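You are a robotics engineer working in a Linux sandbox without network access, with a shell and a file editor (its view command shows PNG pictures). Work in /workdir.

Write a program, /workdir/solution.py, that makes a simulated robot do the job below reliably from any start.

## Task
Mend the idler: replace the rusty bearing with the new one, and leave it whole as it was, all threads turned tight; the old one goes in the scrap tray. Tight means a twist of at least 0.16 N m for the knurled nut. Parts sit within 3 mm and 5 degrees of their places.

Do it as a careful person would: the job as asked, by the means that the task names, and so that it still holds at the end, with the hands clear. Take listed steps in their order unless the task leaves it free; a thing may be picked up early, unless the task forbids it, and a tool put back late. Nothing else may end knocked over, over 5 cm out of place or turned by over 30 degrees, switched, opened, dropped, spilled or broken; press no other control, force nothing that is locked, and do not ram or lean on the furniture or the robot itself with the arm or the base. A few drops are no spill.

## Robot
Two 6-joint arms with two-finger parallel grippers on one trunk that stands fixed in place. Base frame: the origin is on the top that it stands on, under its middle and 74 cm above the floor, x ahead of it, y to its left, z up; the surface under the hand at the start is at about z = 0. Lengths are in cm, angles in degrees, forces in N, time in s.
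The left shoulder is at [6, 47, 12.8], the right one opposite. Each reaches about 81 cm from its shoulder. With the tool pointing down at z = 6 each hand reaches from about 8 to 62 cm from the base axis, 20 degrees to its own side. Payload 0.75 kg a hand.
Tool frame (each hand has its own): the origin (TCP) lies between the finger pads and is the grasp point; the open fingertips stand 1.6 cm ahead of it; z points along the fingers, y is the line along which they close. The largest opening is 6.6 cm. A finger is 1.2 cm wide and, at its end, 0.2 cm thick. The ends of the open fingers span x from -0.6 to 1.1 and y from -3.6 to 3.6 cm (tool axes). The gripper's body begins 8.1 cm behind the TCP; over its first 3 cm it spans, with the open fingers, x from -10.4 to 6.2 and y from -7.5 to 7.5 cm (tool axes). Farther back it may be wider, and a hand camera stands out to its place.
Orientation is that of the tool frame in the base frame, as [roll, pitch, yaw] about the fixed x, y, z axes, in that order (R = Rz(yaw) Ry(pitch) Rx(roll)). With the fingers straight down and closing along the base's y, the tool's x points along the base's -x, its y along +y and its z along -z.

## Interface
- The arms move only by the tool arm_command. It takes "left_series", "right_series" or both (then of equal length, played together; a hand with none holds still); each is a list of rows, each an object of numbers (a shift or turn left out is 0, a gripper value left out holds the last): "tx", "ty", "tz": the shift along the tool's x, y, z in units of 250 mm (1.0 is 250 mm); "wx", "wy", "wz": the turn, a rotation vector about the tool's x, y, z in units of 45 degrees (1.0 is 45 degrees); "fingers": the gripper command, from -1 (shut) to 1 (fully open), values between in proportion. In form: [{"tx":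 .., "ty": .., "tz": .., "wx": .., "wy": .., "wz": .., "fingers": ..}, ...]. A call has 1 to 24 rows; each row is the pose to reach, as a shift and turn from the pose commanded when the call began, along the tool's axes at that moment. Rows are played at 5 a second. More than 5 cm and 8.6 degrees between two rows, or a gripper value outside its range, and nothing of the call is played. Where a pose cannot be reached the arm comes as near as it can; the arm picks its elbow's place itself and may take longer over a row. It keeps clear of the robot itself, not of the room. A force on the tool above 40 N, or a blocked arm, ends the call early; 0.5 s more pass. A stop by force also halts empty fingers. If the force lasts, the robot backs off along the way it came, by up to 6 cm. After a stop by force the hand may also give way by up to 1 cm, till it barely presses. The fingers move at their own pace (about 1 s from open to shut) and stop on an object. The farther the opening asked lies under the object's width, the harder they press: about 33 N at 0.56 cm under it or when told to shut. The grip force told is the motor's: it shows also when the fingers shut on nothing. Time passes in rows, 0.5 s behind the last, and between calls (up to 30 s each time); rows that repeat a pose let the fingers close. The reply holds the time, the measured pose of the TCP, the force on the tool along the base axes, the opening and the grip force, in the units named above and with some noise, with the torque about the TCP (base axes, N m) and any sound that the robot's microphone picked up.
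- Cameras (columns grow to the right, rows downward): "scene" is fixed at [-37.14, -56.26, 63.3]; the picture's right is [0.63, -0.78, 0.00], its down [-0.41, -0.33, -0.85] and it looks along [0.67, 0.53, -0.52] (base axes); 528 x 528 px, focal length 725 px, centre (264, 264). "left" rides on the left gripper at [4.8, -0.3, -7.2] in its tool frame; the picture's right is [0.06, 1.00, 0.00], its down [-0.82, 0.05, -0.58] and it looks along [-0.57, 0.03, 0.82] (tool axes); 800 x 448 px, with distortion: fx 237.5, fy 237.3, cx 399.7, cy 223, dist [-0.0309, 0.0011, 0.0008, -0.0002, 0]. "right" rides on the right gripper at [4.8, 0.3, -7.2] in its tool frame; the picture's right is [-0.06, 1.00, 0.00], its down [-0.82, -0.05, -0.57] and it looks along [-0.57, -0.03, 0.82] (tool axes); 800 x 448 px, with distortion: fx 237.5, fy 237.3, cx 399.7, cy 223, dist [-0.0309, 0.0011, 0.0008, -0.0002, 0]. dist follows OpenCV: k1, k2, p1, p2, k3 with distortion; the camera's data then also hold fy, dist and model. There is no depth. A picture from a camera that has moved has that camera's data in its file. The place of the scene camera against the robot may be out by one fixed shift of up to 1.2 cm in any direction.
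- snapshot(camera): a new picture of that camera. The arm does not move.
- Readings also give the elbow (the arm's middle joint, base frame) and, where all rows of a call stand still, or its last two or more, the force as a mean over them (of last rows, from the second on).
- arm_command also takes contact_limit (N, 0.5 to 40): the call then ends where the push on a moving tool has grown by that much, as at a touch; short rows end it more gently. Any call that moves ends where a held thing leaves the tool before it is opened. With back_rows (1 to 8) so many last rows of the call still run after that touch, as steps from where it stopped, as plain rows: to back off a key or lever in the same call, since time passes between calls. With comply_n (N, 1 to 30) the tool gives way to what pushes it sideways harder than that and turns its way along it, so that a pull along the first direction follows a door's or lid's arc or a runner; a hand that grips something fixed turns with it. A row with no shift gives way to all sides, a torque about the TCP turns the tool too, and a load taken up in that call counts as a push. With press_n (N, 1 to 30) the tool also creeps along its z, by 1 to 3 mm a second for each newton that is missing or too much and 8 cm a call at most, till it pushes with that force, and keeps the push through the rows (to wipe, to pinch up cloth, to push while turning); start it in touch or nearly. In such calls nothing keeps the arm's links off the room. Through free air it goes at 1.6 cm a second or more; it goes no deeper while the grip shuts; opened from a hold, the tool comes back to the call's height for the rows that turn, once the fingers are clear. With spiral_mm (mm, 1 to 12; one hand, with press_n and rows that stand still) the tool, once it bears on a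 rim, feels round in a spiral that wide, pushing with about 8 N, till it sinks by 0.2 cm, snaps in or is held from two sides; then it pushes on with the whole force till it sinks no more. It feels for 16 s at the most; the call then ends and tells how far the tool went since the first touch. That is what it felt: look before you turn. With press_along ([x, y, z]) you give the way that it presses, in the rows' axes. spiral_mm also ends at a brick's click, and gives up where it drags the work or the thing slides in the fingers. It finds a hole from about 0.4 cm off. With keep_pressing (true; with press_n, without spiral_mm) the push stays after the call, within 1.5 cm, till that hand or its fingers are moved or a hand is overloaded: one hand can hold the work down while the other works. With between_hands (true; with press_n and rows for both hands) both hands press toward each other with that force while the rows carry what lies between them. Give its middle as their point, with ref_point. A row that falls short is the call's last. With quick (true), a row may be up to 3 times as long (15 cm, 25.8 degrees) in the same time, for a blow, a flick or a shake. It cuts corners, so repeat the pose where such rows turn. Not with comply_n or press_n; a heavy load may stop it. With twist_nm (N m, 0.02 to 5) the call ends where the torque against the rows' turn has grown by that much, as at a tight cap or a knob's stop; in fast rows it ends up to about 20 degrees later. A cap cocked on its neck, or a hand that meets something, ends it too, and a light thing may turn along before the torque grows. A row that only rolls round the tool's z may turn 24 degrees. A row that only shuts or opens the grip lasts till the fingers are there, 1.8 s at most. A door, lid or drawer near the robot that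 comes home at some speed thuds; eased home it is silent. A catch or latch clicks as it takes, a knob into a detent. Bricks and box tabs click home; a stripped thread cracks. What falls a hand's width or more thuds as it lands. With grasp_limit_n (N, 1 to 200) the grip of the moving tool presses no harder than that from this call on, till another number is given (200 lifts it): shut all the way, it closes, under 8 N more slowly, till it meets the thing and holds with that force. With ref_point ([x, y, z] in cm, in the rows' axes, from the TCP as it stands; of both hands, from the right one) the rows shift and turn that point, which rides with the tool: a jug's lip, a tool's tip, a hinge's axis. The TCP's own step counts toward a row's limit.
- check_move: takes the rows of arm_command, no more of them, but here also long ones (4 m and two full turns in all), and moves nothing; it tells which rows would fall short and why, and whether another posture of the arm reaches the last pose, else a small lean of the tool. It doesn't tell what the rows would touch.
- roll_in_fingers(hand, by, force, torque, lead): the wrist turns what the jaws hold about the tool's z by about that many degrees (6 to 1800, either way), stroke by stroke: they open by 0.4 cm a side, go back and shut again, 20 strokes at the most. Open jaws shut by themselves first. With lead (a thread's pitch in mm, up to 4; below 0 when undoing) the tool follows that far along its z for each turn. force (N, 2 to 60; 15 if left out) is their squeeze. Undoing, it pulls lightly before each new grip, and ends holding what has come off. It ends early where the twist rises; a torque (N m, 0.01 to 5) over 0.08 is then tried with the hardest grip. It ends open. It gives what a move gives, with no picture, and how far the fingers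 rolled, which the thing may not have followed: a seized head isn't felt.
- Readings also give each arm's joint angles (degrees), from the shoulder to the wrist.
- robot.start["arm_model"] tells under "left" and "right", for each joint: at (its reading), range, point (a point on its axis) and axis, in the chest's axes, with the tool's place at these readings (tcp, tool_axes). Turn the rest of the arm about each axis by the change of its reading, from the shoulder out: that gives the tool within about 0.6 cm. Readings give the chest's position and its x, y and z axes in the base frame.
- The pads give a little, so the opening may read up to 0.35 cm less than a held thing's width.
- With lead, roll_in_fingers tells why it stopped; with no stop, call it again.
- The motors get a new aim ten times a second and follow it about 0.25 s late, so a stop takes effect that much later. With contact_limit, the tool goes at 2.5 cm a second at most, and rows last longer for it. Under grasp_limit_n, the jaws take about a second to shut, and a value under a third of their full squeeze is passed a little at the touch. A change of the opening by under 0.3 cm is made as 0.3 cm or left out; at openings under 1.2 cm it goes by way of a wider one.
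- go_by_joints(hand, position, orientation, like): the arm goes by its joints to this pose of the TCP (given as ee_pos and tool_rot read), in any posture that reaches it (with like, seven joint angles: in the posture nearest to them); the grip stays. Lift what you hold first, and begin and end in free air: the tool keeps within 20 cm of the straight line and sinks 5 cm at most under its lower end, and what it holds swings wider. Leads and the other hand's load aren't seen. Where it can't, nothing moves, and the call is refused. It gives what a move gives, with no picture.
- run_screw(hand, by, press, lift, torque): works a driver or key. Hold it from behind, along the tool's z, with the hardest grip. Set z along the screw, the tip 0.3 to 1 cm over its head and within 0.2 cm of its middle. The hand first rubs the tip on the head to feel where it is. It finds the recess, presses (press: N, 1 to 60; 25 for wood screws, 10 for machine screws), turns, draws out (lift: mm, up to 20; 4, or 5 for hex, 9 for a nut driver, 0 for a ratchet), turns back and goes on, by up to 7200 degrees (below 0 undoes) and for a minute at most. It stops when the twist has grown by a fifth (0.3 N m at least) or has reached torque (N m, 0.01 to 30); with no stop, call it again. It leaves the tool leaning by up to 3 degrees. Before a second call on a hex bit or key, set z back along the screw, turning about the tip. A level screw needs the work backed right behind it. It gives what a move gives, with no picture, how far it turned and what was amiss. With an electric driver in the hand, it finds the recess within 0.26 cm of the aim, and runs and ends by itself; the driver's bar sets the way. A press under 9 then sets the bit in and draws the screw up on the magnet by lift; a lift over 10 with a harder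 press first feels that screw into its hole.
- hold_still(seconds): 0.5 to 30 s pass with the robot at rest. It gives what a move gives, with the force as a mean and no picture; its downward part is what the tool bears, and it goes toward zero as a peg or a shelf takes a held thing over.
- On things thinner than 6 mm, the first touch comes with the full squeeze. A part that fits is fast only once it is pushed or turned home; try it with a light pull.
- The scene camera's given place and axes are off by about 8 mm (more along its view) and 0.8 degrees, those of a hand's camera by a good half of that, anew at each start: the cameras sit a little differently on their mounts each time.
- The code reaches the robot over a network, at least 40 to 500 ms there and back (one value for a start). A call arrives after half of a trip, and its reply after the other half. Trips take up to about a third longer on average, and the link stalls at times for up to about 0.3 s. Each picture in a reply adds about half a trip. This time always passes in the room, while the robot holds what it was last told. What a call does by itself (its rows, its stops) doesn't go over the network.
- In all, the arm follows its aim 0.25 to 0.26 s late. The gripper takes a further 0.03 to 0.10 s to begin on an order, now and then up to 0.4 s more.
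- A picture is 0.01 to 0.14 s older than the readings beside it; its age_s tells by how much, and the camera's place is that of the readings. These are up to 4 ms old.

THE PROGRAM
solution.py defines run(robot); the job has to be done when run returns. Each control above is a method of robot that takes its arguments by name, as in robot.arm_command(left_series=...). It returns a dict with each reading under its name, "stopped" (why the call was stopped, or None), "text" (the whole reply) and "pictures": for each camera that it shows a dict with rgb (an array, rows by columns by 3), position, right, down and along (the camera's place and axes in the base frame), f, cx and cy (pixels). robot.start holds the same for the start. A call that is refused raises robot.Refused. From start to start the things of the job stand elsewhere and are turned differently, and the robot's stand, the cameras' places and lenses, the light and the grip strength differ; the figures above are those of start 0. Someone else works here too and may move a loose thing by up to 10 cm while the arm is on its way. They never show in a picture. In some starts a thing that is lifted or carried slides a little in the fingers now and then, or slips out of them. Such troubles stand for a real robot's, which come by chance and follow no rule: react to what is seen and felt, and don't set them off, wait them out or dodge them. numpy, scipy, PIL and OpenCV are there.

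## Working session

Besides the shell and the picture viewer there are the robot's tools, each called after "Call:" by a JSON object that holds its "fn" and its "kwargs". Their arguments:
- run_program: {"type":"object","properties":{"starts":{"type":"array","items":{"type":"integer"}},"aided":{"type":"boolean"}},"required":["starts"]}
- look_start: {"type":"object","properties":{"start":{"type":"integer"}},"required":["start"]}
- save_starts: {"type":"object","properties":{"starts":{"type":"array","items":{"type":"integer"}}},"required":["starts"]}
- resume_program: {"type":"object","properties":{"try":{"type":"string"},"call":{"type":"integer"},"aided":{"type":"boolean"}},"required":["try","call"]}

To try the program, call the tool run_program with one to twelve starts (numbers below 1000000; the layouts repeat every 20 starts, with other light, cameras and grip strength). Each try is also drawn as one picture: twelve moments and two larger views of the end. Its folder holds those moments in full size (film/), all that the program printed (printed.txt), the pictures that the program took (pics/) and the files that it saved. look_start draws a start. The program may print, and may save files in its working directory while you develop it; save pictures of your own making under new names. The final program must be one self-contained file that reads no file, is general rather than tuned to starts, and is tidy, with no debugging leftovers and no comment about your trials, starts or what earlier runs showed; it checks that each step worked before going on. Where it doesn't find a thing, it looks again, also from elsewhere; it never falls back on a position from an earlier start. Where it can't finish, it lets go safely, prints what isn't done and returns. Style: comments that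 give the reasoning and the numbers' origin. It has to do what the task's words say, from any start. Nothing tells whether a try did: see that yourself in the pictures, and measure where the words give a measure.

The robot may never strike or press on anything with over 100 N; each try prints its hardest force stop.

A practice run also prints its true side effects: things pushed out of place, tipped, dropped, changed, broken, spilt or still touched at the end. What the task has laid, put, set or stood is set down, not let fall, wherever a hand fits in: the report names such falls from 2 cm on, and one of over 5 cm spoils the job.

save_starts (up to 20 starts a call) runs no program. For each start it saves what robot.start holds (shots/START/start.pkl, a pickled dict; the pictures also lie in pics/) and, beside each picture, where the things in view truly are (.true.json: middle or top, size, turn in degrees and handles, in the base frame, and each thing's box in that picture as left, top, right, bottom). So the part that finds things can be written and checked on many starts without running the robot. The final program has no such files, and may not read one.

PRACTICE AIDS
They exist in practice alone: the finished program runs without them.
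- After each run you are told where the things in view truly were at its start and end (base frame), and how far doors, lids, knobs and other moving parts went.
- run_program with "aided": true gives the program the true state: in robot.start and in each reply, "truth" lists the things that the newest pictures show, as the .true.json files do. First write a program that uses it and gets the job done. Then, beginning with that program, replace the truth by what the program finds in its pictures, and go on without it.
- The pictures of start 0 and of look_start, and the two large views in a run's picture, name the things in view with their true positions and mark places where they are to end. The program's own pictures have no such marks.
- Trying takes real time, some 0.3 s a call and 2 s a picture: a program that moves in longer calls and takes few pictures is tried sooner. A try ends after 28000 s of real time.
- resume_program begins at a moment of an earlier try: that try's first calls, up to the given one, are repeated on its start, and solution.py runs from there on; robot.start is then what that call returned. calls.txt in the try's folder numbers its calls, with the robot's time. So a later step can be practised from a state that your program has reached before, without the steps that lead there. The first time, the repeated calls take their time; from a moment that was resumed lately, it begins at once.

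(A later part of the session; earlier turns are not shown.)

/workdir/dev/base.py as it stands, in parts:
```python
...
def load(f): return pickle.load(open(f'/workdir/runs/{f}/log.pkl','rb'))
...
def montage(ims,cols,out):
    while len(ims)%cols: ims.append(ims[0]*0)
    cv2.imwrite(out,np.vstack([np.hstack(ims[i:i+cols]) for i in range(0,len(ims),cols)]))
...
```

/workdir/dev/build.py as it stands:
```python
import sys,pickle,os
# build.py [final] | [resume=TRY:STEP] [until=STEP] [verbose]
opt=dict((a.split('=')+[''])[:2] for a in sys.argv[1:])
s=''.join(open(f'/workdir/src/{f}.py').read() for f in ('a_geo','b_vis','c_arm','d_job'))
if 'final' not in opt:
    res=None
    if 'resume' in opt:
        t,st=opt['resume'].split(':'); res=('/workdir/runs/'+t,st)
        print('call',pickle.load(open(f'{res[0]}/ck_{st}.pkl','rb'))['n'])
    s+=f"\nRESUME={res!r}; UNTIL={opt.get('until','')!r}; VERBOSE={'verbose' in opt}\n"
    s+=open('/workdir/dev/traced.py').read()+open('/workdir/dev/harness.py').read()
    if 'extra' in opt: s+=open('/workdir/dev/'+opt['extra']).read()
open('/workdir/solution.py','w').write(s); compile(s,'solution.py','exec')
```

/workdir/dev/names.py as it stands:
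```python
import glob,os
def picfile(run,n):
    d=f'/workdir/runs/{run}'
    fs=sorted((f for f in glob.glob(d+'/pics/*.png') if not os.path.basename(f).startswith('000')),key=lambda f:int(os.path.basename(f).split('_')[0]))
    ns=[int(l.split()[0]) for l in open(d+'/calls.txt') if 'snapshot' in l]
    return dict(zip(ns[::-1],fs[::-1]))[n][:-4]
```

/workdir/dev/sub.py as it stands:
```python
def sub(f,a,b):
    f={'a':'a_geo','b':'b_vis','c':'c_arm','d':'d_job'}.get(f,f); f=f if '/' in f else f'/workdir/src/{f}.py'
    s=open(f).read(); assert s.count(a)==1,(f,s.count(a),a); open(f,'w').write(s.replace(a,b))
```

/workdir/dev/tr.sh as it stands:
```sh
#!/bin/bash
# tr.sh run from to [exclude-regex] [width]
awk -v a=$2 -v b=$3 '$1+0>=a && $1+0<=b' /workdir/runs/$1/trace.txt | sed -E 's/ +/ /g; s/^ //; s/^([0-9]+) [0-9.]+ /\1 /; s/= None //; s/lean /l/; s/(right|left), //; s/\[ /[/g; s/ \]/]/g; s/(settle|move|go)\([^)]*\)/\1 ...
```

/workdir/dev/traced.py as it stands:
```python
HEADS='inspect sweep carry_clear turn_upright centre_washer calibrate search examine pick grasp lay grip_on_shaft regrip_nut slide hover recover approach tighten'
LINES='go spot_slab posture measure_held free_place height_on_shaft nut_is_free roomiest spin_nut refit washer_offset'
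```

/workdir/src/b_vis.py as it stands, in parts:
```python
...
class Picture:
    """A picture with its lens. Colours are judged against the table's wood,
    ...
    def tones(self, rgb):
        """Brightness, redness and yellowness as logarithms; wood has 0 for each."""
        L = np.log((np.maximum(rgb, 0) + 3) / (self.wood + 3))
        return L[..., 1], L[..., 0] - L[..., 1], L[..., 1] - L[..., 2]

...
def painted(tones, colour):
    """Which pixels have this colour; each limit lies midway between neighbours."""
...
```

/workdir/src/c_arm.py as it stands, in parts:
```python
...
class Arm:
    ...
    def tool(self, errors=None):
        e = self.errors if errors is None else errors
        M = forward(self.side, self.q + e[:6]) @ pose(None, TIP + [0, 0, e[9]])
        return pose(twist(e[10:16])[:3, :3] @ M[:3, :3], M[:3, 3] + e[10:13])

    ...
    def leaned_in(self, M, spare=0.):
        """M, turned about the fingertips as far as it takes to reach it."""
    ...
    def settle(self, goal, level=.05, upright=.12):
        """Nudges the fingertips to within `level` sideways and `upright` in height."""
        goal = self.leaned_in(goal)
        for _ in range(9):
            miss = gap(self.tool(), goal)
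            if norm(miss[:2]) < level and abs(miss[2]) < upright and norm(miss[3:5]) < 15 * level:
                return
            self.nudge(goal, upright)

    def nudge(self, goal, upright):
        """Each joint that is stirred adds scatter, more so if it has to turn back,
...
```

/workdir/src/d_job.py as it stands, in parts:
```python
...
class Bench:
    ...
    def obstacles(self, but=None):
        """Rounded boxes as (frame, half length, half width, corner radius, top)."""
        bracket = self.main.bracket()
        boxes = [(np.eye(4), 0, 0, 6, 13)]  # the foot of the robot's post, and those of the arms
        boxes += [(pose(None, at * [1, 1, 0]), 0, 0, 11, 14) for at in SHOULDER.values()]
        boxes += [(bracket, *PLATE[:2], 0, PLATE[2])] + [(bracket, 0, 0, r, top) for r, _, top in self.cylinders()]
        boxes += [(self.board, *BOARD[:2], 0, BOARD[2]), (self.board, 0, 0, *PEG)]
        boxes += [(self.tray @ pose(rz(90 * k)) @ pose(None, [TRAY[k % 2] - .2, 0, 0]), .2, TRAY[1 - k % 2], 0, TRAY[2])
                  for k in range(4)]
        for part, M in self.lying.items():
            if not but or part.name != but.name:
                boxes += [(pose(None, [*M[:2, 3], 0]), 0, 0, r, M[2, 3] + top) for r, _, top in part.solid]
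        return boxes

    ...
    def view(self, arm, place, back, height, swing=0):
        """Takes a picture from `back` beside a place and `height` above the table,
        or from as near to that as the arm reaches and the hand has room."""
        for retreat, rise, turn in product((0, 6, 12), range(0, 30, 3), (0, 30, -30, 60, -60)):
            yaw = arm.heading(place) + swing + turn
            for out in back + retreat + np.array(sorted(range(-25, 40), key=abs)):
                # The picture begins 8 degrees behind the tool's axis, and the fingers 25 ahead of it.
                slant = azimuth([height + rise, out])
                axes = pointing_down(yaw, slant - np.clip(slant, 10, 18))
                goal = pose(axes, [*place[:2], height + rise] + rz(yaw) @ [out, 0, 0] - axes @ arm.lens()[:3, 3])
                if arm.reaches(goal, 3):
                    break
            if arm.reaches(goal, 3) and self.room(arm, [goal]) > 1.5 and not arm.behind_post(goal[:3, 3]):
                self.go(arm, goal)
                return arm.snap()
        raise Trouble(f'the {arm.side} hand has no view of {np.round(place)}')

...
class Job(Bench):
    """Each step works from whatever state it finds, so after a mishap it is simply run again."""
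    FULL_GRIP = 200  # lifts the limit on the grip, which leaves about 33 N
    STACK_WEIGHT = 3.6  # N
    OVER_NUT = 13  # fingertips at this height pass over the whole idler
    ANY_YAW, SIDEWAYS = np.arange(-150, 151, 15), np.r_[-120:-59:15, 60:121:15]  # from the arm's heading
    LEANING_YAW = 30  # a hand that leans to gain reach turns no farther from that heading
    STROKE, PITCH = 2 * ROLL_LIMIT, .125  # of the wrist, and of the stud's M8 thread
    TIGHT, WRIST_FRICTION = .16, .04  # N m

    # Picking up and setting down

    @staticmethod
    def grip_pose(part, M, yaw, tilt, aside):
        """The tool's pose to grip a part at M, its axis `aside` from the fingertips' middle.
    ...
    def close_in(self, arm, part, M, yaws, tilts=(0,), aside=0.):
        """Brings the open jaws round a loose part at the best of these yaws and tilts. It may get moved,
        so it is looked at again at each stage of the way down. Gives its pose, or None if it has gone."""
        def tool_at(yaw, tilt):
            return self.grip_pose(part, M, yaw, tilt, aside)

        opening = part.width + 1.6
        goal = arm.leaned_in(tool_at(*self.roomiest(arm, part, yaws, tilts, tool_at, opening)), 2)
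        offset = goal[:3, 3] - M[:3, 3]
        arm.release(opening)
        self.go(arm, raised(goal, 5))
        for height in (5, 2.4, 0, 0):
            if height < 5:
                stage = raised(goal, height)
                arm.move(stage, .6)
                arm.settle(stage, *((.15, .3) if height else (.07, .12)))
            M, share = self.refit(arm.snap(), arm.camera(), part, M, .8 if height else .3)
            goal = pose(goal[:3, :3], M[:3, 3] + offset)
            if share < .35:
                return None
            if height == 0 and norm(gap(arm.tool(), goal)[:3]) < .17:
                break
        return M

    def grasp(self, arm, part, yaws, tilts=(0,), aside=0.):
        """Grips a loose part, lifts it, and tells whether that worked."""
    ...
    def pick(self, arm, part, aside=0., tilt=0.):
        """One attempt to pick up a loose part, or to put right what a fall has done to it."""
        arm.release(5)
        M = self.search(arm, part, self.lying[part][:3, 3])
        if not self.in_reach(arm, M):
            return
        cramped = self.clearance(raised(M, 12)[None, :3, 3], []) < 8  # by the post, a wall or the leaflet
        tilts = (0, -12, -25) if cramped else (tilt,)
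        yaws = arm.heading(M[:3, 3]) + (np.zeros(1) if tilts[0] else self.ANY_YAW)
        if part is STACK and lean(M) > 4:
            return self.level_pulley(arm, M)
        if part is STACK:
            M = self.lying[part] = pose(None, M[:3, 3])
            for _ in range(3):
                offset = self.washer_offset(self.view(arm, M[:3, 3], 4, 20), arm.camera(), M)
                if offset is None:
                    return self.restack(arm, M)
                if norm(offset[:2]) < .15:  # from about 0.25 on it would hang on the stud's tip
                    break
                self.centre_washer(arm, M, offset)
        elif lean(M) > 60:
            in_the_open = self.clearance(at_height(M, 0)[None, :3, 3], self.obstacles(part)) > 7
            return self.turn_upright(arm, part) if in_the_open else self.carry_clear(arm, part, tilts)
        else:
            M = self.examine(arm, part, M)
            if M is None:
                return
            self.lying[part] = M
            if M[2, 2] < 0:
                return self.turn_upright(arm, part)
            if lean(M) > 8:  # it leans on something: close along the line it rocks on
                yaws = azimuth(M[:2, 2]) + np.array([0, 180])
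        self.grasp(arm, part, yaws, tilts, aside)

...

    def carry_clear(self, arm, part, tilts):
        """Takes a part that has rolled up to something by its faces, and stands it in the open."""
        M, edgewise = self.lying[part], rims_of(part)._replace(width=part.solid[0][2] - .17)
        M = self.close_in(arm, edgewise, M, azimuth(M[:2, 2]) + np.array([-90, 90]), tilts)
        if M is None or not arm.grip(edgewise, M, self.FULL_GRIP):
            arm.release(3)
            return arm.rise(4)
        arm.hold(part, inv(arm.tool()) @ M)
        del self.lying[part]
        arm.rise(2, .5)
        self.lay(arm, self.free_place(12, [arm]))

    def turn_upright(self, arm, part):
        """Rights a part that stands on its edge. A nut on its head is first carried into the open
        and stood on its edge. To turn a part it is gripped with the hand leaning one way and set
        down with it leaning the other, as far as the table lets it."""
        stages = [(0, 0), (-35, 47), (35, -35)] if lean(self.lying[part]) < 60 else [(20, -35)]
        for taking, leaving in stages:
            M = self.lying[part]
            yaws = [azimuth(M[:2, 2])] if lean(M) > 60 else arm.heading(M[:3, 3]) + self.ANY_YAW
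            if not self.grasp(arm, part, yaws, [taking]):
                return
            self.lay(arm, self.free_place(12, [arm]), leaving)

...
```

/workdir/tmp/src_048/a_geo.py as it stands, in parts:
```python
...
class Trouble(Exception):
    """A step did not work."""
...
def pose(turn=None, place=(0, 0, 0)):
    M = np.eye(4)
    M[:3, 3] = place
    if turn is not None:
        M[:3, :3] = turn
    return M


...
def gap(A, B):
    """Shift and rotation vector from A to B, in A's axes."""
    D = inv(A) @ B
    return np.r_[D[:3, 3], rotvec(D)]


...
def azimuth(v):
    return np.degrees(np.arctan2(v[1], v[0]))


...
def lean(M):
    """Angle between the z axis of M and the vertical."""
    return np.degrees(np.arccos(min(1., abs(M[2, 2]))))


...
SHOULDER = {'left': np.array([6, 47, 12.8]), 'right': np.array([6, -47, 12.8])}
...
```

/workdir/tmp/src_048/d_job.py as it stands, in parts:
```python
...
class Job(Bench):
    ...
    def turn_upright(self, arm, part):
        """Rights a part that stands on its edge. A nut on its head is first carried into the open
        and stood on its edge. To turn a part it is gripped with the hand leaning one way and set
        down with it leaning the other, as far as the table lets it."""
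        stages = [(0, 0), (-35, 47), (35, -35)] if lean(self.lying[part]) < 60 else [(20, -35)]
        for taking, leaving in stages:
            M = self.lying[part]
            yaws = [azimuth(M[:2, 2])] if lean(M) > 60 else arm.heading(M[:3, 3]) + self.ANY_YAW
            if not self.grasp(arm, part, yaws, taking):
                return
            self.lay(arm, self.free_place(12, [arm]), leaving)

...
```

```bash
cd /workdir && python3 - <<'E'
exec(open('/workdir/dev/sub.py').read())
sub('d',"""        boxes = [(np.eye(4), 0, 0, 6, 13)]  # the foot of the robot's post, and those of the arms
        boxes += [(pose(None, at * [1, 1, 0]), 0, 0, 11, 14) for at in SHOULDER.values()]
""","""        boxes = [(np.eye(4), 0, 0, 5.2, 5), (np.eye(4), 0, 0, 4.4, 11)]  # foot and clamp of the robot's post
        boxes += [(pose(None, at * [1, 1, 0]), 0, 0, 11, 14) for at in SHOULDER.values()]  # the arms' feet
""")
sub('d',"product((0, 6, 12), range(0, 30, 3), (0, 30, -30, 60, -60))","product((0, 6, 12), range(0, 48 - height, 3), (0, 30, -30, 60, -60))")
sub('d',"""                arm.settle(stage, *((.15, .3) if height else (.07, .12)))
""","""                arm.settle(stage, *((.15, .3) if height else (.07, .12)))
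                if norm(gap(arm.tool(), stage)[:3]) > 1:
                    raise Trouble(f'something keeps the {arm.side} hand from the {part.name}')
""")
sub('d',"        tilts = (0, -12, -25) if cramped else (tilt,)\n","        tilts = self.ANY_TILT if cramped else (tilt,)\n")
sub('d',"            return self.turn_upright(arm, part) if in_the_open else self.carry_clear(arm, part, tilts)","            return self.turn_upright(arm, part) if in_the_open else self.carry_clear(arm, part)")
sub('d',"""            if M[2, 2] < 0:
                return self.turn_upright(arm, part)""","""            if M[2, 2] < 0:
                return self.turn_upright(arm, part, tilts if cramped else (0,))""")
sub('d',"    def carry_clear(self, arm, part, tilts):","    def carry_clear(self, arm, part):")
sub('d',"azimuth(M[:2, 2]) + np.array([-90, 90]), tilts)\n        if M is None or","azimuth(M[:2, 2]) + np.array([-90, 90]), self.ANY_TILT)\n        if M is None or")
sub('d',"    def turn_upright(self, arm, part):","    def turn_upright(self, arm, part, tilts=(0,)):")
sub('d',"""        stages = [(0, 0), (-35, 47), (35, -35)] if lean(self.lying[part]) < 60 else [(20, -35)]""","""        stages = [(tilts, 0), ([-35], 47), ([35], -35)] if lean(self.lying[part]) < 60 else [([20], -35)]""")
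sub('d',"self.grasp(arm, part, yaws, [taking])","self.grasp(arm, part, yaws, taking)")
sub('d',"""    LEANING_YAW = 30 ""","""    ANY_TILT = 0, -12, -24, -36  # leaning back, the hand keeps its body from what the camera faces
    LEANING_YAW = 30 """)
sub('c',"""        goal = self.leaned_in(goal)
        for _ in range(9):
            miss = gap(self.tool(), goal)
            if norm(miss[:2]) < level and abs(miss[2]) < upright and norm(miss[3:5]) < 15 * level:
                return
            self.nudge(goal, upright)
""","""        goal, stops = self.leaned_in(goal), 0
        for _ in range(9):
            miss = gap(self.tool(), goal)
            if stops > 1 or (norm(miss[:2]) < level and abs(miss[2]) < upright and norm(miss[3:5]) < 15 * level):
                return
            self.nudge(goal, upright)
            stops += bool(self.stopped)
""")
sub('c','''        """Nudges the fingertips to within `level` sideways and `upright` in height."""''','''        """Nudges the fingertips to within `level` sideways and `upright` in height, unless something bars them."""''')
E
for r in 178:1 191:0 195:0 196:1 183:2 182:0 194:2 189:3 190:2; do python3 dev/build.py extra=exp18.py resume=050_start${r%:*}:drop${r#*:}; done; python3 dev/build.py extra=exp18.py resume=050_start191:drop0
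```

```text
call 173
call 121
call 122
call 202
call 408
call 129
call 411
call 412
call 282
call 121
```

Call:
{"fn": "resume_program", "kwargs": {"try": "050_start191", "call": 121, "aided": true}}

```text
start 191: the program ran to its end; ended at 270 s after 35 calls; force stops 0; side effects: id nut is still touched; picture: runs/051_start191/film.png
truly, at the start (base frame, cm): idler bracket middle [23.7, 5.9, 5.5], turned -80.0 degrees; new bearing middle [36.2, 37.6, 1.5], turned 79.0 degrees; step pulley middle [23.7, 5.9, 6.4], turned -80.0 degrees; flanged bush middle [23.7, 5.9, 8.4], turned -80.0 degrees; end washer middle [23.7, 5.9, 9.9], turned -80.0 degrees; knurled nut middle [23.7, 5.9, 10.9], turned -80.0 degrees; scrap top [37.9, -28.4, 0.4], turned -99.0 degrees; pulley leaflet middle [54.4, 17.0, 13.3], turned -89.0 degrees; scrap tray middle [37.9, -28.4, 1.3], turned -99.0 degrees; spares board middle [33.9, 34.7, 0.8], turned -88.0 degrees
truly, at the end (base frame, cm): idler bracket middle [23.8, 6.1, 5.5], turned -77.0 degrees; new bearing middle [36.2, 37.6, 1.5], turned 79.0 degrees; step pulley middle [23.8, 6.1, 6.4], turned -77.0 degrees; end washer middle [23.8, 6.1, 9.9], turned -75.0 degrees; knurled nut middle [9.6, -2.9, 2.8], turned -32.0 degrees; scrap top [37.9, -28.4, 0.4], turned -99.0 degrees; scrap tray middle [37.9, -28.4, 1.3], turned -99.0 degrees; spares board middle [33.9, 34.7, 0.8], turned -88.0 degrees
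drop0@121 DONE 156 270.3 left wall 58 cpu 2
```

```bash
cd /workdir && dev/tr.sh 051_start191 121 160 "sighted|TRUE" 170 | tail -22; python3 dev/build.py extra=exp18.py resume=050_start195:drop0
```

```text
133 go tip [-14.32 -7.83 14.77] l0.1 q5 0 open 4.98 Mz 0.08 
134 < sweep = [9.65 -2.52 0.03]/1.6 tip [-14.32 -7.83 14.77] l0.1 q5 0 open 4.98 Mz 0.08 
134 < search = [9.65 -2.52 0.03]/1.6 tip [-14.32 -7.83 14.77] l0.1 q5 0 open 4.98 Mz 0.08 
136 go tip [-13.31 -9.19 4.52] l10.2 q5 83 open 4.98 Mz -0.10 
138 go tip [-13.5 -7.74 7.01] l5.3 q5 17 open 4.98 Mz -0.01 
139 posture([2], nut, [9.69 -2.52 1.56]) = [9.66 -2.5 0.03]/0.0 
139 < examine = [9.66 -2.5 0.03]/0.0 tip [-13.5 -7.74 7.01] l5.3 q5 17 open 4.98 Mz -0.01 
139 roomiest(nut, [-55.78 -40.78 -25.78 -10.78 4.22 19.22 34.22 49.22 64.22 79.22 94.22 109.22 124.22 139.22 154.22 169.22 184.22 199.22 214.22 229.22 244.22], (0.00), <f
141 go tip [-14.31 -8.92 5.51] l0.5 q5 -31 open 4.18 Mz -0.01 
142 refit() = ([9.67 -2.54 -0.01]/0.0,0.96) 
143 move tip [-14.26 -8.88 3.04] l0.3 q5 -30 open 4.18 Mz -0.01 
143 settle tip [-14.26 -8.88 3.04] l0.3 q5 -30 open 4.18 Mz -0.01 
144 refit() = ([9.66 -2.52 0.01]/0.0,0.84) 
145 move tip [-14.24 -8.85 0.66] l0.4 q5 -30 open 4.18 Mz 0.01 
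151 settle tip [-14.34 -8.92 0.59] l0.5 q5 -31 open 4.18 Mz 0.06 
152 refit() = ([9.66 -2.52 0.02]/0.0,0.77) 
153 grip(nut, [9.66 -2.52 0.02]/0.0, 200) = True tip [-14.34 -8.82 0.59] l0.3 q5 -31 open 2.56 Mz 0.01 part [-14.1 -9.18 0.02]/0.1 
154 move tip [-14.29 -8.9 2.61] l0.5 q5 -31 open 2.56 Mz 0.05 part [-14.05 -9.26 2.03]/0.2 
155 measure_held(left) = True tip [-14.29 -8.9 2.61] l0.5 q5 -31 open 2.56 Mz 0.05 part [-14.07 -9.24 2.02]/0.1 held [-0.4 -0. 0.6]/0.6
155 < grasp = True tip [-14.29 -8.9 2.61] l0.5 q5 -31 open 2.56 Mz 0.05 part [-14.07 -9.24 2.02]/0.1 
155 < pick tip [-14.29 -8.9 2.61] l0.5 q5 -31 open 2.56 Mz 0.05 part [-14.07 -9.24 2.02]/0.1 
156 measure_held(left) = True tip [-14.29 -8.9 2.61] l0.5 q5 -31 open 2.56 Mz 0.05 part [-14.07 -9.24 2.02]/0.1 held [-0.4 -0.01 0.6]/0.5
call 122
```

Call:
{"fn": "resume_program", "kwargs": {"try": "050_start195", "call": 122, "aided": true}}

```text
start 195: the program ran to its end; ended at 394 s after 58 calls; force stops 0; side effects: none; picture: runs/052_start195/film.png
truly, at the start (base frame, cm): idler bracket middle [14.6, 2.6, 5.5], turned -87.0 degrees; new bearing middle [21.3, 28.9, 1.5], turned -85.0 degrees; step pulley middle [14.6, 2.6, 6.4], turned -87.0 degrees; flanged bush middle [14.6, 2.6, 8.4], turned -87.0 degrees; end washer middle [14.6, 2.6, 9.9], turned -87.0 degrees; knurled nut middle [14.6, 2.6, 10.9], turned -87.0 degrees; scrap top [22.7, -19.7, 0.4], turned -85.0 degrees; pulley leaflet middle [39.7, 12.6, 13.3], turned -94.0 degrees; scrap tray middle [22.7, -19.7, 1.3], turned -85.0 degrees; spares board middle [21.5, 35.7, 0.8], turned -128.0 degrees
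truly, at the end (base frame, cm): idler bracket middle [14.6, 2.6, 5.5], turned -87.0 degrees; new bearing middle [21.3, 28.9, 1.5], turned -85.0 degrees; step pulley middle [14.6, 2.6, 6.4], turned -87.0 degrees; flanged bush middle [14.6, 2.6, 8.4], turned -87.0 degrees; end washer middle [14.6, 2.6, 9.9], turned -87.0 degrees; knurled nut middle [6.6, 1.5, 0.8], turned 157.0 degrees; scrap top [22.7, -19.7, 0.4], turned -85.0 degrees; scrap tray middle [22.7, -19.7, 1.3], turned -85.0 degrees; pulley leaflet middle [39.7, 12.6, 13.3], turned -94.0 degrees; spares board middle [21.5, 35.7, 0.8], turned -128.0 degrees
drop0@122 [153: something keeps the left hand from the nut] [180: something keeps the left hand from the nut] FAILED 180 Trouble('something keeps the left hand from the nut')
```

```bash
cd /workdir && dev/tr.sh 052_start195 136 155 "sighted|TRUE" 400 | sed -E 's/roomiest\(.*\) = \(/roomiest = (/' | cut -c1-170
```

```text
136 go tip [-7.18 1.47 15.8] l0.7 q5 17 open 4.97 Mz -0.04 
138 go tip [-7.18 1.48 15.92] l0.2 q5 17 open 4.97 Mz 0.01 
139 posture([2], nut, [6.2 1.81 1.55]) = [6.18 1.8 0.15]/0.0 
139 < examine = [6.18 1.8 0.15]/0.0 tip [-7.18 1.48 15.92] l0.2 q5 17 open 4.97 Mz 0.01 
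139 roomiest = (210.20,-24) tip [-7.18 1.48 15.92] l0.2 q5 17 open 4.97 Mz 0.01 
142 go tip [-7.87 -1.22 5.88] l23.7 q5 -94 open 4.17 Mz -0.22 
143 refit() = ([6.14 1.74 0.06]/0.0,0.99) 
144 move tip [-8. -1.22 4.5] l23.7 q5 -93 open 4.17 Mz -0.21 
153 settle tip [-7.99 -1.21 4.44] l23.7 q5 -93 open 4.17 Mz -0.12 
153 TROUBLE something keeps the left hand from the nut
```

```bash
cd /workdir && python3 dev/build.py && cp -r src tmp/src_053
```

```text
(no output)
```

Call:
{"fn": "run_program", "kwargs": {"starts": [198,199,200,201,202,203,204,245,206,207,208,214], "aided": true}}

```text
start 198: the program ran to its end; ended at 926 s after 543 calls; force stops 0; side effects: none; picture: runs/053_start198/film.png
truly, at the start (base frame, cm): idler bracket middle [24.7, -1.2, 5.5], turned -115.0 degrees; new bearing middle [25.1, 44.0, 1.3], turned 8.0 degrees; step pulley middle [24.7, -1.2, 6.4], turned -115.0 degrees; flanged bush middle [24.7, -1.2, 8.4], turned -115.0 degrees; end washer middle [24.7, -1.2, 9.9], turned -115.0 degrees; knurled nut middle [24.7, -1.2, 10.9], turned -115.0 degrees; scrap top [31.2, -24.5, 0.4], turned -75.0 degrees; pulley leaflet middle [49.3, 0.0, 13.3], turned -86.0 degrees; scrap tray middle [31.2, -24.5, 1.3], turned -75.0 degrees; spares board middle [28.6, 37.5, 0.8], turned -69.0 degrees
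truly, at the end (base frame, cm): idler bracket middle [24.3, -1.4, 5.5], turned -113.0 degrees; new bearing middle [24.3, -1.4, 3.4], turned -32.0 degrees; step pulley middle [24.3, -1.4, 6.4], turned -117.0 degrees; flanged bush middle [24.3, -1.4, 8.4], turned -117.0 degrees; end washer middle [24.3, -1.4, 9.9], turned -116.0 degrees; knurled nut middle [24.3, -1.4, 10.9], turned -67.0 degrees; rusty bearing middle [31.3, -24.5, 1.0], turned -153.0 degrees; scrap top [31.2, -24.5, 0.4], turned -75.0 degrees; spares board middle [28.6, 37.5, 0.8], turned -69.0 degrees; scrap tray middle [31.2, -24.5, 1.3], turned -75.0 degrees; pulley leaflet middle [49.3, 0.0, 13.3], turned -86.0 degrees
survey@0 nutoff@32 stackoff@135 scrap@198 newon@260 stackon@364 nuton@421 rest@541 DONE 543 925.5 right wall 2190 cpu 12

start 199: the program ran to its end; ended at 896 s after 537 calls; force stops 0; side effects: none; picture: runs/053_start199/film.png
truly, at the start (base frame, cm): idler bracket middle [32.6, 11.2, 5.5], turned -132.0 degrees; new bearing middle [33.8, 39.5, 1.5], turned -139.0 degrees; step pulley middle [32.6, 11.2, 6.4], turned -132.0 degrees; flanged bush middle [32.6, 11.2, 8.4], turned -132.0 degrees; end washer middle [32.6, 11.2, 9.9], turned -132.0 degrees; knurled nut middle [32.6, 11.2, 10.9], turned -132.0 degrees; scrap top [34.6, -28.9, 0.4], turned -60.0 degrees; pulley leaflet middle [54.4, 9.8, 13.3], turned -90.0 degrees; spares board middle [31.9, 36.9, 0.8], turned -104.0 degrees; scrap tray middle [34.6, -28.9, 1.3], turned -60.0 degrees
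truly, at the end (base frame, cm): idler bracket middle [32.6, 11.3, 5.5], turned -132.0 degrees; step pulley middle [32.6, 11.3, 6.4], turned -131.0 degrees; end washer middle [32.6, 11.3, 9.9], turned -132.0 degrees; knurled nut middle [32.6, 11.3, 10.9], turned -75.0 degrees; rusty bearing middle [34.7, -28.5, 1.0], turned 172.0 degrees; scrap top [34.6, -28.9, 0.4], turned -60.0 degrees; spares board middle [31.9, 36.9, 0.8], turned -104.0 degrees; scrap tray middle [34.6, -28.9, 1.3], turned -60.0 degrees; pulley leaflet middle [54.4, 9.8, 13.3], turned -90.0 degrees
survey@0 nutoff@33 stackoff@141 scrap@194 newon@285 stackon@348 nuton@414 rest@536 DONE 537 896.1 left wall 2070 cpu 12

start 200: the program ran to its end; ended at 1231 s after 675 calls; force stops 4, the hardest at 42 N; side effects: none; picture: runs/053_start200/film.png
truly, at the start (base frame, cm): idler bracket middle [22.5, -7.5, 5.5], turned -139.0 degrees; new bearing middle [33.2, 19.4, 1.1], turned -25.0 degrees; step pulley middle [22.5, -7.5, 6.4], turned -139.0 degrees; flanged bush middle [22.5, -7.5, 8.4], turned -139.0 degrees; end washer middle [22.5, -7.5, 9.9], turned -139.0 degrees; knurled nut middle [22.5, -7.5, 10.9], turned -139.0 degrees; scrap top [28.3, -32.3, 0.4], turned -126.0 degrees; scrap tray middle [28.3, -32.3, 1.3], turned -126.0 degrees; pulley leaflet middle [48.4, -5.3, 13.3], turned -92.0 degrees; spares board middle [28.1, 24.3, 0.8], turned -98.0 degrees
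truly, at the end (base frame, cm): idler bracket middle [21.8, -7.7, 5.5], turned -133.0 degrees; new bearing middle [21.8, -7.7, 3.4], turned -111.0 degrees; step pulley middle [21.8, -7.7, 6.4], turned -135.0 degrees; flanged bush middle [21.8, -7.7, 8.4], turned -135.0 degrees; end washer middle [21.8, -7.7, 9.9], turned -134.0 degrees; knurled nut middle [21.8, -7.7, 10.9], turned 173.0 degrees; rusty bearing middle [28.5, -32.2, 1.0], turned 125.0 degrees; scrap top [28.3, -32.3, 0.4], turned -126.0 degrees; scrap tray middle [28.3, -32.3, 1.3], turned -126.0 degrees; spares board middle [28.1, 24.3, 0.8], turned -98.0 degrees; pulley leaflet middle [48.4, -5.3, 13.3], turned -92.0 degrees
survey@0 nutoff@32 [126: the nut slipped out of the right hand] stackoff@271 scrap@318 newon@377 stackon@496 nuton@557 rest@673 DONE 675 1230.6 right wall 2853 cpu 27

start 201: the program ran to its end; ended at 890 s after 493 calls; force stops 0; side effects: none; picture: runs/053_start201/film.png
truly, at the start (base frame, cm): idler bracket middle [21.3, 5.1, 5.5], turned -130.0 degrees; new bearing middle [40.4, 29.0, 1.5], turned -142.0 degrees; step pulley middle [21.3, 5.1, 6.4], turned -130.0 degrees; flanged bush middle [21.3, 5.1, 8.4], turned -130.0 degrees; end washer middle [21.3, 5.1, 9.9], turned -130.0 degrees; knurled nut middle [21.3, 5.1, 10.9], turned -130.0 degrees; scrap top [32.1, -24.5, 0.4], turned -89.0 degrees; scrap tray middle [32.1, -24.5, 1.3], turned -89.0 degrees; pulley leaflet middle [55.7, -0.7, 13.3], turned -97.0 degrees; spares board middle [42.7, 35.7, 0.8], turned -86.0 degrees
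truly, at the end (base frame, cm): idler bracket middle [21.2, 5.1, 5.5], turned -131.0 degrees; step pulley middle [21.2, 5.1, 6.4], turned -137.0 degrees; flanged bush middle [21.2, 5.1, 8.4], turned -137.0 degrees; end washer middle [21.2, 5.1, 9.9], turned -136.0 degrees; knurled nut middle [21.2, 5.1, 10.9], turned -87.0 degrees; rusty bearing middle [32.1, -24.6, 1.0], turned -165.0 degrees; scrap top [32.1, -24.5, 0.4], turned -89.0 degrees; spares board middle [42.7, 35.7, 0.8], turned -86.0 degrees; scrap tray middle [32.1, -24.5, 1.3], turned -89.0 degrees
survey@0 nutoff@32 stackoff@136 scrap@187 newon@272 stackon@339 nuton@397 rest@491 DONE 493 889.7 left wall 1975 cpu 11

start 202: the program ran to its end; ended at 878 s after 533 calls; force stops 0; side effects: none; picture: runs/053_start202/film.png
truly, at the start (base frame, cm): idler bracket middle [19.1, -6.1, 5.5], turned -112.0 degrees; new bearing middle [27.9, 32.7, 1.5], turned 116.0 degrees; step pulley middle [19.1, -6.1, 6.4], turned -112.0 degrees; flanged bush middle [19.1, -6.1, 8.4], turned -112.0 degrees; end washer middle [19.1, -6.1, 9.9], turned -112.0 degrees; knurled nut middle [19.1, -6.1, 10.9], turned -112.0 degrees; scrap top [23.8, -25.4, 0.4], turned -63.0 degrees; spares board middle [27.3, 38.4, 0.8], turned -67.0 degrees; scrap tray middle [23.8, -25.4, 1.3], turned -63.0 degrees
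truly, at the end (base frame, cm): idler bracket middle [19.1, -6.1, 5.5], turned -111.0 degrees; new bearing middle [19.1, -6.1, 3.4], turned -179.0 degrees; step pulley middle [19.1, -6.1, 6.4], turned -112.0 degrees; flanged bush middle [19.1, -6.1, 8.4], turned -112.0 degrees; end washer middle [19.1, -6.0, 9.9], turned -112.0 degrees; knurled nut middle [19.1, -6.1, 10.9], turned -55.0 degrees; rusty bearing middle [24.2, -25.3, 1.0], turned -147.0 degrees; scrap top [23.9, -25.4, 0.4], turned -63.0 degrees; spares board middle [27.3, 38.4, 0.8], turned -67.0 degrees; scrap tray middle [23.9, -25.4, 1.3], turned -63.0 degrees; pulley leaflet middle [45.4, 4.1, 13.3], turned -94.0 degrees
survey@0 nutoff@32 stackoff@145 scrap@201 newon@255 stackon@362 nuton@427 rest@531 DONE 533 877.7 right wall 2056 cpu 12

start 203: the program ran to its end; ended at 865 s after 520 calls; force stops 0; side effects: none; picture: runs/053_start203/film.png
truly, at the start (base frame, cm): idler bracket middle [22.4, 7.9, 5.5], turned -56.0 degrees; new bearing middle [32.6, 45.9, 1.5], turned -29.0 degrees; step pulley middle [22.4, 7.9, 6.4], turned -56.0 degrees; flanged bush middle [22.4, 7.9, 8.4], turned -56.0 degrees; end washer middle [22.4, 7.9, 9.9], turned -56.0 degrees; knurled nut middle [22.4, 7.9, 10.9], turned -56.0 degrees; scrap top [33.0, -22.7, 0.4], turned -112.0 degrees; pulley leaflet middle [55.3, -0.3, 13.3], turned -87.0 degrees; scrap tray middle [33.0, -22.7, 1.3], turned -112.0 degrees; spares board middle [30.2, 42.8, 0.8], turned -114.0 degrees
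truly, at the end (base frame, cm): idler bracket middle [21.9, 8.1, 5.5], turned -61.0 degrees; step pulley middle [21.9, 8.1, 6.4], turned -59.0 degrees; end washer middle [21.9, 8.0, 9.9], turned -60.0 degrees; knurled nut middle [21.9, 8.1, 10.9], turned -20.0 degrees; rusty bearing middle [32.9, -22.8, 1.0], turned -162.0 degrees; scrap top [33.0, -22.7, 0.4], turned -112.0 degrees; spares board middle [30.2, 42.8, 0.8], turned -114.0 degrees; scrap tray middle [33.0, -22.7, 1.3], turned -112.0 degrees
survey@0 nutoff@32 stackoff@124 scrap@179 newon@261 stackon@338 nuton@393 rest@519 DONE 520 864.6 left wall 1920 cpu 11

start 204: the program ran to its end; ended at 831 s after 487 calls; force stops 0; side effects: none; picture: runs/053_start204/film.png
truly, at the start (base frame, cm): idler bracket middle [22.0, 5.2, 5.5], turned -102.0 degrees; new bearing middle [37.7, 40.6, 1.5], turned 142.0 degrees; step pulley middle [22.0, 5.2, 6.4], turned -102.0 degrees; end washer middle [22.0, 5.2, 9.9], turned -102.0 degrees; knurled nut middle [22.0, 5.2, 10.9], turned -102.0 degrees; scrap top [41.9, -18.9, 0.4], turned -61.0 degrees; scrap tray middle [41.9, -18.9, 1.3], turned -61.0 degrees; pulley leaflet middle [57.7, 8.7, 13.3], turned -86.0 degrees; spares board middle [36.6, 34.6, 0.8], turned -70.0 degrees
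truly, at the end (base frame, cm): idler bracket middle [22.0, 5.2, 5.5], turned -102.0 degrees; step pulley middle [21.9, 5.2, 6.4], turned -108.0 degrees; end washer middle [21.9, 5.2, 9.9], turned -107.0 degrees; knurled nut middle [22.0, 5.2, 10.9], turned -76.0 degrees; rusty bearing middle [41.7, -19.0, 1.0], turned -112.0 degrees; scrap top [41.9, -18.9, 0.4], turned -61.0 degrees; spares board middle [36.6, 34.6, 0.8], turned -70.0 degrees; scrap tray middle [41.9, -18.9, 1.3], turned -61.0 degrees; pulley leaflet middle [57.7, 8.7, 13.3], turned -86.0 degrees
survey@0 nutoff@32 stackoff@128 scrap@179 newon@267 stackon@331 nuton@385 rest@485 DONE 487 831.3 left wall 1889 cpu 11

start 245: the program ran to its end; ended at 289 s after 157 calls; force stops 0; side effects: none; picture: runs/053_start245/film.png
truly, at the start (base frame, cm): idler bracket middle [41.0, 4.7, 5.5], turned -57.0 degrees; new bearing middle [38.3, 35.3, 1.5], turned -165.0 degrees; step pulley middle [41.0, 4.7, 6.4], turned -57.0 degrees; flanged bush middle [41.0, 4.7, 8.4], turned -57.0 degrees; end washer middle [41.0, 4.7, 9.9], turned -57.0 degrees; knurled nut middle [41.0, 4.7, 10.9], turned -57.0 degrees; scrap top [42.2, -27.1, 0.4], turned -122.0 degrees; scrap tray middle [42.2, -27.1, 1.3], turned -122.0 degrees; pulley leaflet middle [62.3, 1.2, 13.3], turned -87.0 degrees; spares board middle [38.6, 37.6, 0.8], turned -123.0 degrees
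truly, at the end (base frame, cm): idler bracket middle [41.0, 4.7, 5.5], turned -57.0 degrees; new bearing middle [38.3, 35.3, 1.5], turned -165.0 degrees; step pulley middle [41.0, 4.7, 6.4], turned -57.0 degrees; flanged bush middle [41.0, 4.7, 8.4], turned -57.0 degrees; end washer middle [41.0, 4.7, 9.9], turned -57.0 degrees; knurled nut middle [41.0, 4.7, 10.9], turned -57.0 degrees; scrap top [42.2, -27.1, 0.4], turned -122.0 degrees; scrap tray middle [42.2, -27.1, 1.3], turned -122.0 degrees; spares board middle [38.6, 37.6, 0.8], turned -123.0 degrees; pulley leaflet middle [62.3, 1.2, 13.3], turned -87.0 degrees
survey@0 [29: the spares board was not found] [61: the spares board was not found] [93: the spares board was not found] [125: the spares board was not found] [157: the spares board was not found] FAILED 157 Trouble('the spares board was not found')

start 206: the program ran to its end; ended at 888 s after 541 calls; force stops 0; side effects: none; picture: runs/053_start206/film.png
truly, at the start (base frame, cm): idler bracket middle [23.3, 1.7, 5.5], turned -159.0 degrees; new bearing middle [34.4, 37.9, 1.5], turned -13.0 degrees; step pulley middle [23.3, 1.7, 6.4], turned -159.0 degrees; flanged bush middle [23.3, 1.7, 8.4], turned -159.0 degrees; end washer middle [23.3, 1.7, 9.9], turned -159.0 degrees; knurled nut middle [23.3, 1.7, 10.9], turned -159.0 degrees; scrap top [29.8, -23.5, 0.4], turned -92.0 degrees; scrap tray middle [29.8, -23.5, 1.3], turned -92.0 degrees; pulley leaflet middle [49.3, -1.4, 13.3], turned -89.0 degrees; spares board middle [30.0, 36.5, 0.8], turned -91.0 degrees
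truly, at the end (base frame, cm): idler bracket middle [23.3, 1.8, 5.5], turned -159.0 degrees; step pulley middle [23.3, 1.8, 6.4], turned -159.0 degrees; end washer middle [23.3, 1.8, 9.9], turned -159.0 degrees; knurled nut middle [23.3, 1.8, 10.9], turned -123.0 degrees; rusty bearing middle [30.1, -23.5, 1.0], turned 107.0 degrees; scrap top [29.8, -23.5, 0.4], turned -92.0 degrees; spares board middle [30.0, 36.5, 0.8], turned -91.0 degrees; scrap tray middle [29.8, -23.5, 1.3], turned -92.0 degrees; pulley leaflet middle [49.3, -1.4, 13.3], turned -89.0 degrees
survey@0 nutoff@32 stackoff@141 scrap@200 newon@294 stackon@359 nuton@436 rest@539 DONE 541 888.1 left wall 1986 cpu 12

start 207: the program ran to its end; ended at 277 s after 140 calls; force stops 0; side effects: none; picture: runs/053_start207/film.png
truly, at the start (base frame, cm): idler bracket middle [5.5, 20.3, 5.5], turned -63.0 degrees; new bearing middle [26.2, 31.4, 1.1], turned 180.0 degrees; step pulley middle [5.5, 20.3, 6.4], turned -63.0 degrees; end washer middle [5.5, 20.3, 9.9], turned -63.0 degrees; knurled nut middle [5.5, 20.3, 10.9], turned -63.0 degrees; scrap top [25.5, -21.4, 0.4], turned -65.0 degrees; spares board middle [24.5, 39.2, 0.8], turned -69.0 degrees; scrap tray middle [25.5, -21.4, 1.3], turned -65.0 degrees; pulley leaflet middle [46.7, 4.0, 13.3], turned -88.0 degrees
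truly, at the end (base frame, cm): idler bracket middle [5.5, 20.3, 5.5], turned -63.0 degrees; new bearing middle [26.2, 31.4, 1.1], turned 180.0 degrees; step pulley middle [5.5, 20.3, 6.4], turned -63.0 degrees; end washer middle [5.5, 20.3, 9.9], turned -63.0 degrees; knurled nut middle [5.5, 20.3, 10.9], turned -63.0 degrees; scrap top [25.5, -21.4, 0.4], turned -65.0 degrees; pulley leaflet middle [46.7, 4.0, 13.3], turned -88.0 degrees; scrap tray middle [25.5, -21.4, 1.3], turned -65.0 degrees; spares board middle [24.5, 39.2, 0.8], turned -69.0 degrees
survey@0 [28: the spares board was not found] [57: the spares board was not found] [86: the spares board was not found] [113: the spares board was not found] [140: the spares board was not found] FAILED 140 Trouble('the spares board was not found')

start 208: the program ran to its end; ended at 916 s after 487 calls; force stops 0; side effects: none; picture: runs/053_start208/film.png
truly, at the start (base frame, cm): idler bracket middle [23.5, 17.2, 5.5], turned -132.0 degrees; new bearing middle [32.3, 39.9, 1.5], turned 58.0 degrees; step pulley middle [23.5, 17.2, 6.4], turned -132.0 degrees; end washer middle [23.5, 17.2, 9.9], turned -132.0 degrees; knurled nut middle [23.5, 17.2, 10.9], turned -132.0 degrees; scrap top [28.0, -22.1, 0.4], turned -114.0 degrees; spares board middle [31.3, 35.6, 0.8], turned -99.0 degrees; pulley leaflet middle [49.6, 12.8, 13.3], turned -92.0 degrees; scrap tray middle [28.0, -22.1, 1.3], turned -114.0 degrees
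truly, at the end (base frame, cm): idler bracket middle [23.5, 17.2, 5.5], turned -132.0 degrees; step pulley middle [23.5, 17.2, 6.4], turned -131.0 degrees; end washer middle [23.5, 17.2, 9.9], turned -131.0 degrees; knurled nut middle [23.5, 17.2, 10.9], turned -79.0 degrees; rusty bearing middle [28.1, -22.2, 1.0], turned 129.0 degrees; scrap top [28.0, -22.1, 0.4], turned -114.0 degrees; spares board middle [31.3, 35.6, 0.8], turned -99.0 degrees; scrap tray middle [28.0, -22.1, 1.3], turned -114.0 degrees; pulley leaflet middle [49.6, 12.8, 13.3], turned -92.0 degrees
survey@0 nutoff@33 stackoff@131 scrap@177 newon@265 stackon@334 nuton@390 rest@486 DONE 487 915.9 left wall 2011 cpu 11

start 214: the program ran to its end; ended at 985 s after 520 calls; force stops 0; side effects: none; picture: runs/053_start214/film.png
truly, at the start (base frame, cm): idler bracket middle [12.7, 17.8, 5.5], turned -93.0 degrees; new bearing middle [26.8, 27.8, 1.5], turned 9.0 degrees; step pulley middle [12.7, 17.8, 6.4], turned -93.0 degrees; end washer middle [12.7, 17.8, 9.9], turned -93.0 degrees; knurled nut middle [12.7, 17.8, 10.9], turned -93.0 degrees; scrap top [16.7, -29.8, 0.4], turned -92.0 degrees; spares board middle [26.6, 35.3, 0.8], turned -117.0 degrees; scrap tray middle [16.7, -29.8, 1.3], turned -92.0 degrees
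truly, at the end (base frame, cm): idler bracket middle [12.6, 18.8, 5.5], turned -93.0 degrees; step pulley middle [12.6, 18.8, 6.4], turned -98.0 degrees; end washer middle [12.6, 18.9, 9.9], turned -96.0 degrees; knurled nut middle [12.6, 18.8, 10.9], turned -106.0 degrees; rusty bearing middle [16.8, -29.6, 1.0], turned -153.0 degrees; scrap top [16.7, -29.8, 0.4], turned -92.0 degrees; spares board middle [26.6, 35.3, 0.8], turned -117.0 degrees; scrap tray middle [16.7, -29.8, 1.3], turned -92.0 degrees; pulley leaflet middle [37.4, -5.7, 13.3], turned -93.0 degrees
survey@0 nutoff@32 stackoff@120 scrap@164 newon@243 stackon@351 nuton@404 rest@519 DONE 520 984.4 left wall 2225 cpu 12
```

```bash
cd /workdir && dev/tr.sh 053_start245 14 30 "sighted|TRUE" 170; dev/tr.sh 053_start207 14 30 "sighted|TRUE" 170; cat dev/base.py; cat dev/pm.py
```

```text
14 go tip [-2.12 -34.09 23.76] l0.2 q5 -2 open 6.59 Mz 0.02 
15 spot_slab() = ([42.74 -27.21 0.]/0.0,0.31) 
16 go tip [-27.6 -30.76 22.74] l13.4 q5 -2 open 6.59 Mz 0.02 
17 spot_slab() = ([1.42 -8.55 0.]/0.0,0.12) 
18 go tip [-5.2 -37.1 23.49] l0.3 q5 -2 open 6.59 Mz 0.01 
19 spot_slab() = ([42.83 -27.08 0.]/0.0,0.31) 
20 go tip [-2.38 -34.32 23.42] l0.1 q5 -1 open 6.59 Mz -0.01 
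21 spot_slab() = ([42.7 -27.3 0.]/0.0,0.30) 
22 go tip [-15.19 -18.63 23.75] l0.2 q5 -2 open 6.59 Mz -0.02 
23 spot_slab() = ([42.83 -26.58 0.]/0.0,0.22) 
24 go tip [-2.2 -33.81 23.44] l0.3 q5 -1 open 6.59 Mz 0.00 
25 spot_slab() = ([42.7 -27.4 0.]/0.0,0.30) 
26 go tip [-29.58 -19.22 23.49] l0.1 q5 -1 open 6.59 Mz -0.01 
27 spot_slab() = ([42.08 -26.75 0.]/0.0,0.18) 
28 go tip [-4.06 -18.23 23.39] l0.4 q5 -1 open 6.59 Mz -0.02 
29 spot_slab() = ([42.79 -27.74 0.]/0.0,0.19) 
29 TROUBLE the spares board was not found
14 spot_slab() = ([25.6 -21.9 0.]/0.0,0.26) 
15 go tip [16.88 -44.8 22.94] l0.9 q5 -3 open 6.60 Mz -0.02 
16 spot_slab() = ([25.9 -22.2 0.]/0.0,0.28) 
17 go tip [7.24 -45.35 21.98] l13.5 q5 -3 open 6.60 Mz 0.08 
18 spot_slab() = ([25.66 -21.58 0.]/0.0,0.20) 
19 go tip [30.17 -51.43 22.81] l0.3 q5 -3 open 6.60 Mz 0.05 
20 spot_slab() = ([25.3 -21.9 0.]/0.0,0.18) 
21 go tip [19.73 -33.19 22.62] l0.1 q5 -3 open 6.60 Mz -0.03 
22 spot_slab() = ([26.28 -22.42 0.]/0.0,0.19) 
23 go tip [4.99 -33.73 22.55] l0.2 q5 -3 open 6.60 Mz 0.06 
24 spot_slab() = ([26.7 -22.3 0.]/0.0,0.21) 
25 go tip [17.88 -45.29 22.66] l0.3 q5 -4 open 6.60 Mz -0.01 
26 spot_slab() = ([25.93 -22.52 0.]/0.0,0.27) 
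27 go tip [31.13 -32.71 22.78] l0.2 q5 -3 open 6.60 Mz 0.01 
28 spot_slab() = ([44.5 -13.55 0.]/0.0,0.13) 
28 TROUBLE the spares board was not found
import pickle,sys,glob
exec(open('/workdir/src/a_geo.py').read()); exec(open('/workdir/src/b_vis.py').read())
np.set_printoptions(precision=2,suppress=True,linewidth=200)
def load(f): return pickle.load(open(f'/workdir/runs/{f}/log.pkl','rb'))
def pic_of(l):
    p=Picture(l['p'])
    if 'mount' in l: p.blank_fingers(l['mount'],l['open'])
    return p
def tru(l,name):
    for t in l['truth'] or []:
        if name in t['name'] and 'centre' in t: return t
def draw(p,M,part,half=60,sc=3,txt=''):
    P,_=outline(p,M,part); uv=p.project(carry(M,P)); c=p.project(carry(M,[[0,0,part.solid[-1][2]/2]]))[0]
    A=np.array([[sc,0,sc*(half-c[0])],[0,sc,sc*(half-c[1])]],float)
    im=cv2.warpAffine(np.uint8(p.image[...,::-1]).copy(),A,(int(2*half*sc),)*2,flags=cv2.INTER_CUBIC)
    for u in uv@A[:,:2].T+A[:,2]: cv2.circle(im,tuple(np.int32(u*16)),12,(0,255,0),-1,cv2.LINE_AA,4)
    cv2.putText(im,txt,(3,14),0,.45,(0,255,255),1); return im
def montage(ims,cols,out):
    while len(ims)%cols: ims.append(ims[0]*0)
    cv2.imwrite(out,np.vstack([np.hstack(ims[i:i+cols]) for i in range(0,len(ims),cols)]))
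import json; exec(open("/workdir/dev/names.py").read())
def logpic(run,l,mask=True):
    f=picfile(run,l["n"])
    d=json.load(open(f+'.json')); d['rgb']=cv2.imread(f+'.png')[...,::-1].copy(); p=Picture(d)
    if mask: p.blank_fingers(l['mount'],l['open'])
    return p
def pics(run): return {l['n']:l for l in load(run)['pics']}
import sys,cv2,numpy as np,glob
# pm.py out scale cols box run:n ...
out,sc,cols,box=sys.argv[1],float(sys.argv[2]),int(sys.argv[3]),sys.argv[4]
ims=[]; exec(open('/workdir/dev/names.py').read())
for a in sys.argv[5:]:
    if ':' in a: run,a=a.split(':')
    im=cv2.imread(picfile(run,int(a))+'.png')
    if box!='-':
        x0,y0,x1,y1=map(int,box.split(',')); im=im[y0:y1,x0:x1]
    im=cv2.resize(im,None,fx=sc,fy=sc,interpolation=cv2.INTER_CUBIC if sc>=1 else cv2.INTER_AREA)
    cv2.putText(im,f"{run} {a}",(3,14),0,.45,(0,255,255),1); ims.append(im)
while len(ims)%cols: ims.append(ims[0]*0)
cv2.imwrite(out,np.vstack([np.hstack(ims[i:i+cols]) for i in range(0,len(ims),cols)]))
```

```bash
cd /workdir && ls runs/053_start245/pics | head -5; ls shots | wc -l; ls shots | tr '\n' ' '; python3 - <<'E'
import sys; sys.path.insert(0,'dev')
from base import *
ims=[]
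for r in ('053_start245','053_start207','053_start206'):
    f=glob.glob(f'runs/{r}/pics/000*scene.png')[0]
    d=json.load(open(f[:-4]+'.json')); d['rgb']=cv2.imread(f)[...,::-1].copy(); p=Picture(d)
    print(r,p.wood)
    t=p.tones(p.image)
    m=np.dstack([painted(t,'brown'),painted(t,'green'),painted(t,'red')])*255
    ims+=[cv2.imread(f),np.uint8(m)]
montage(ims[0::2]+ims[1::2],3,'tmp/a.png')
E
```

```text
000_left.json
000_left.png
000_right.json
000_right.png
000_scene.json
20
0 1 10 11 12 13 14 15 16 17 18 19 2 3 4 5 6 7 8 9 053_start245 [134. 101.  63.]
053_start207 [181. 148.  95.]
053_start206 [123. 100.  65.]
```

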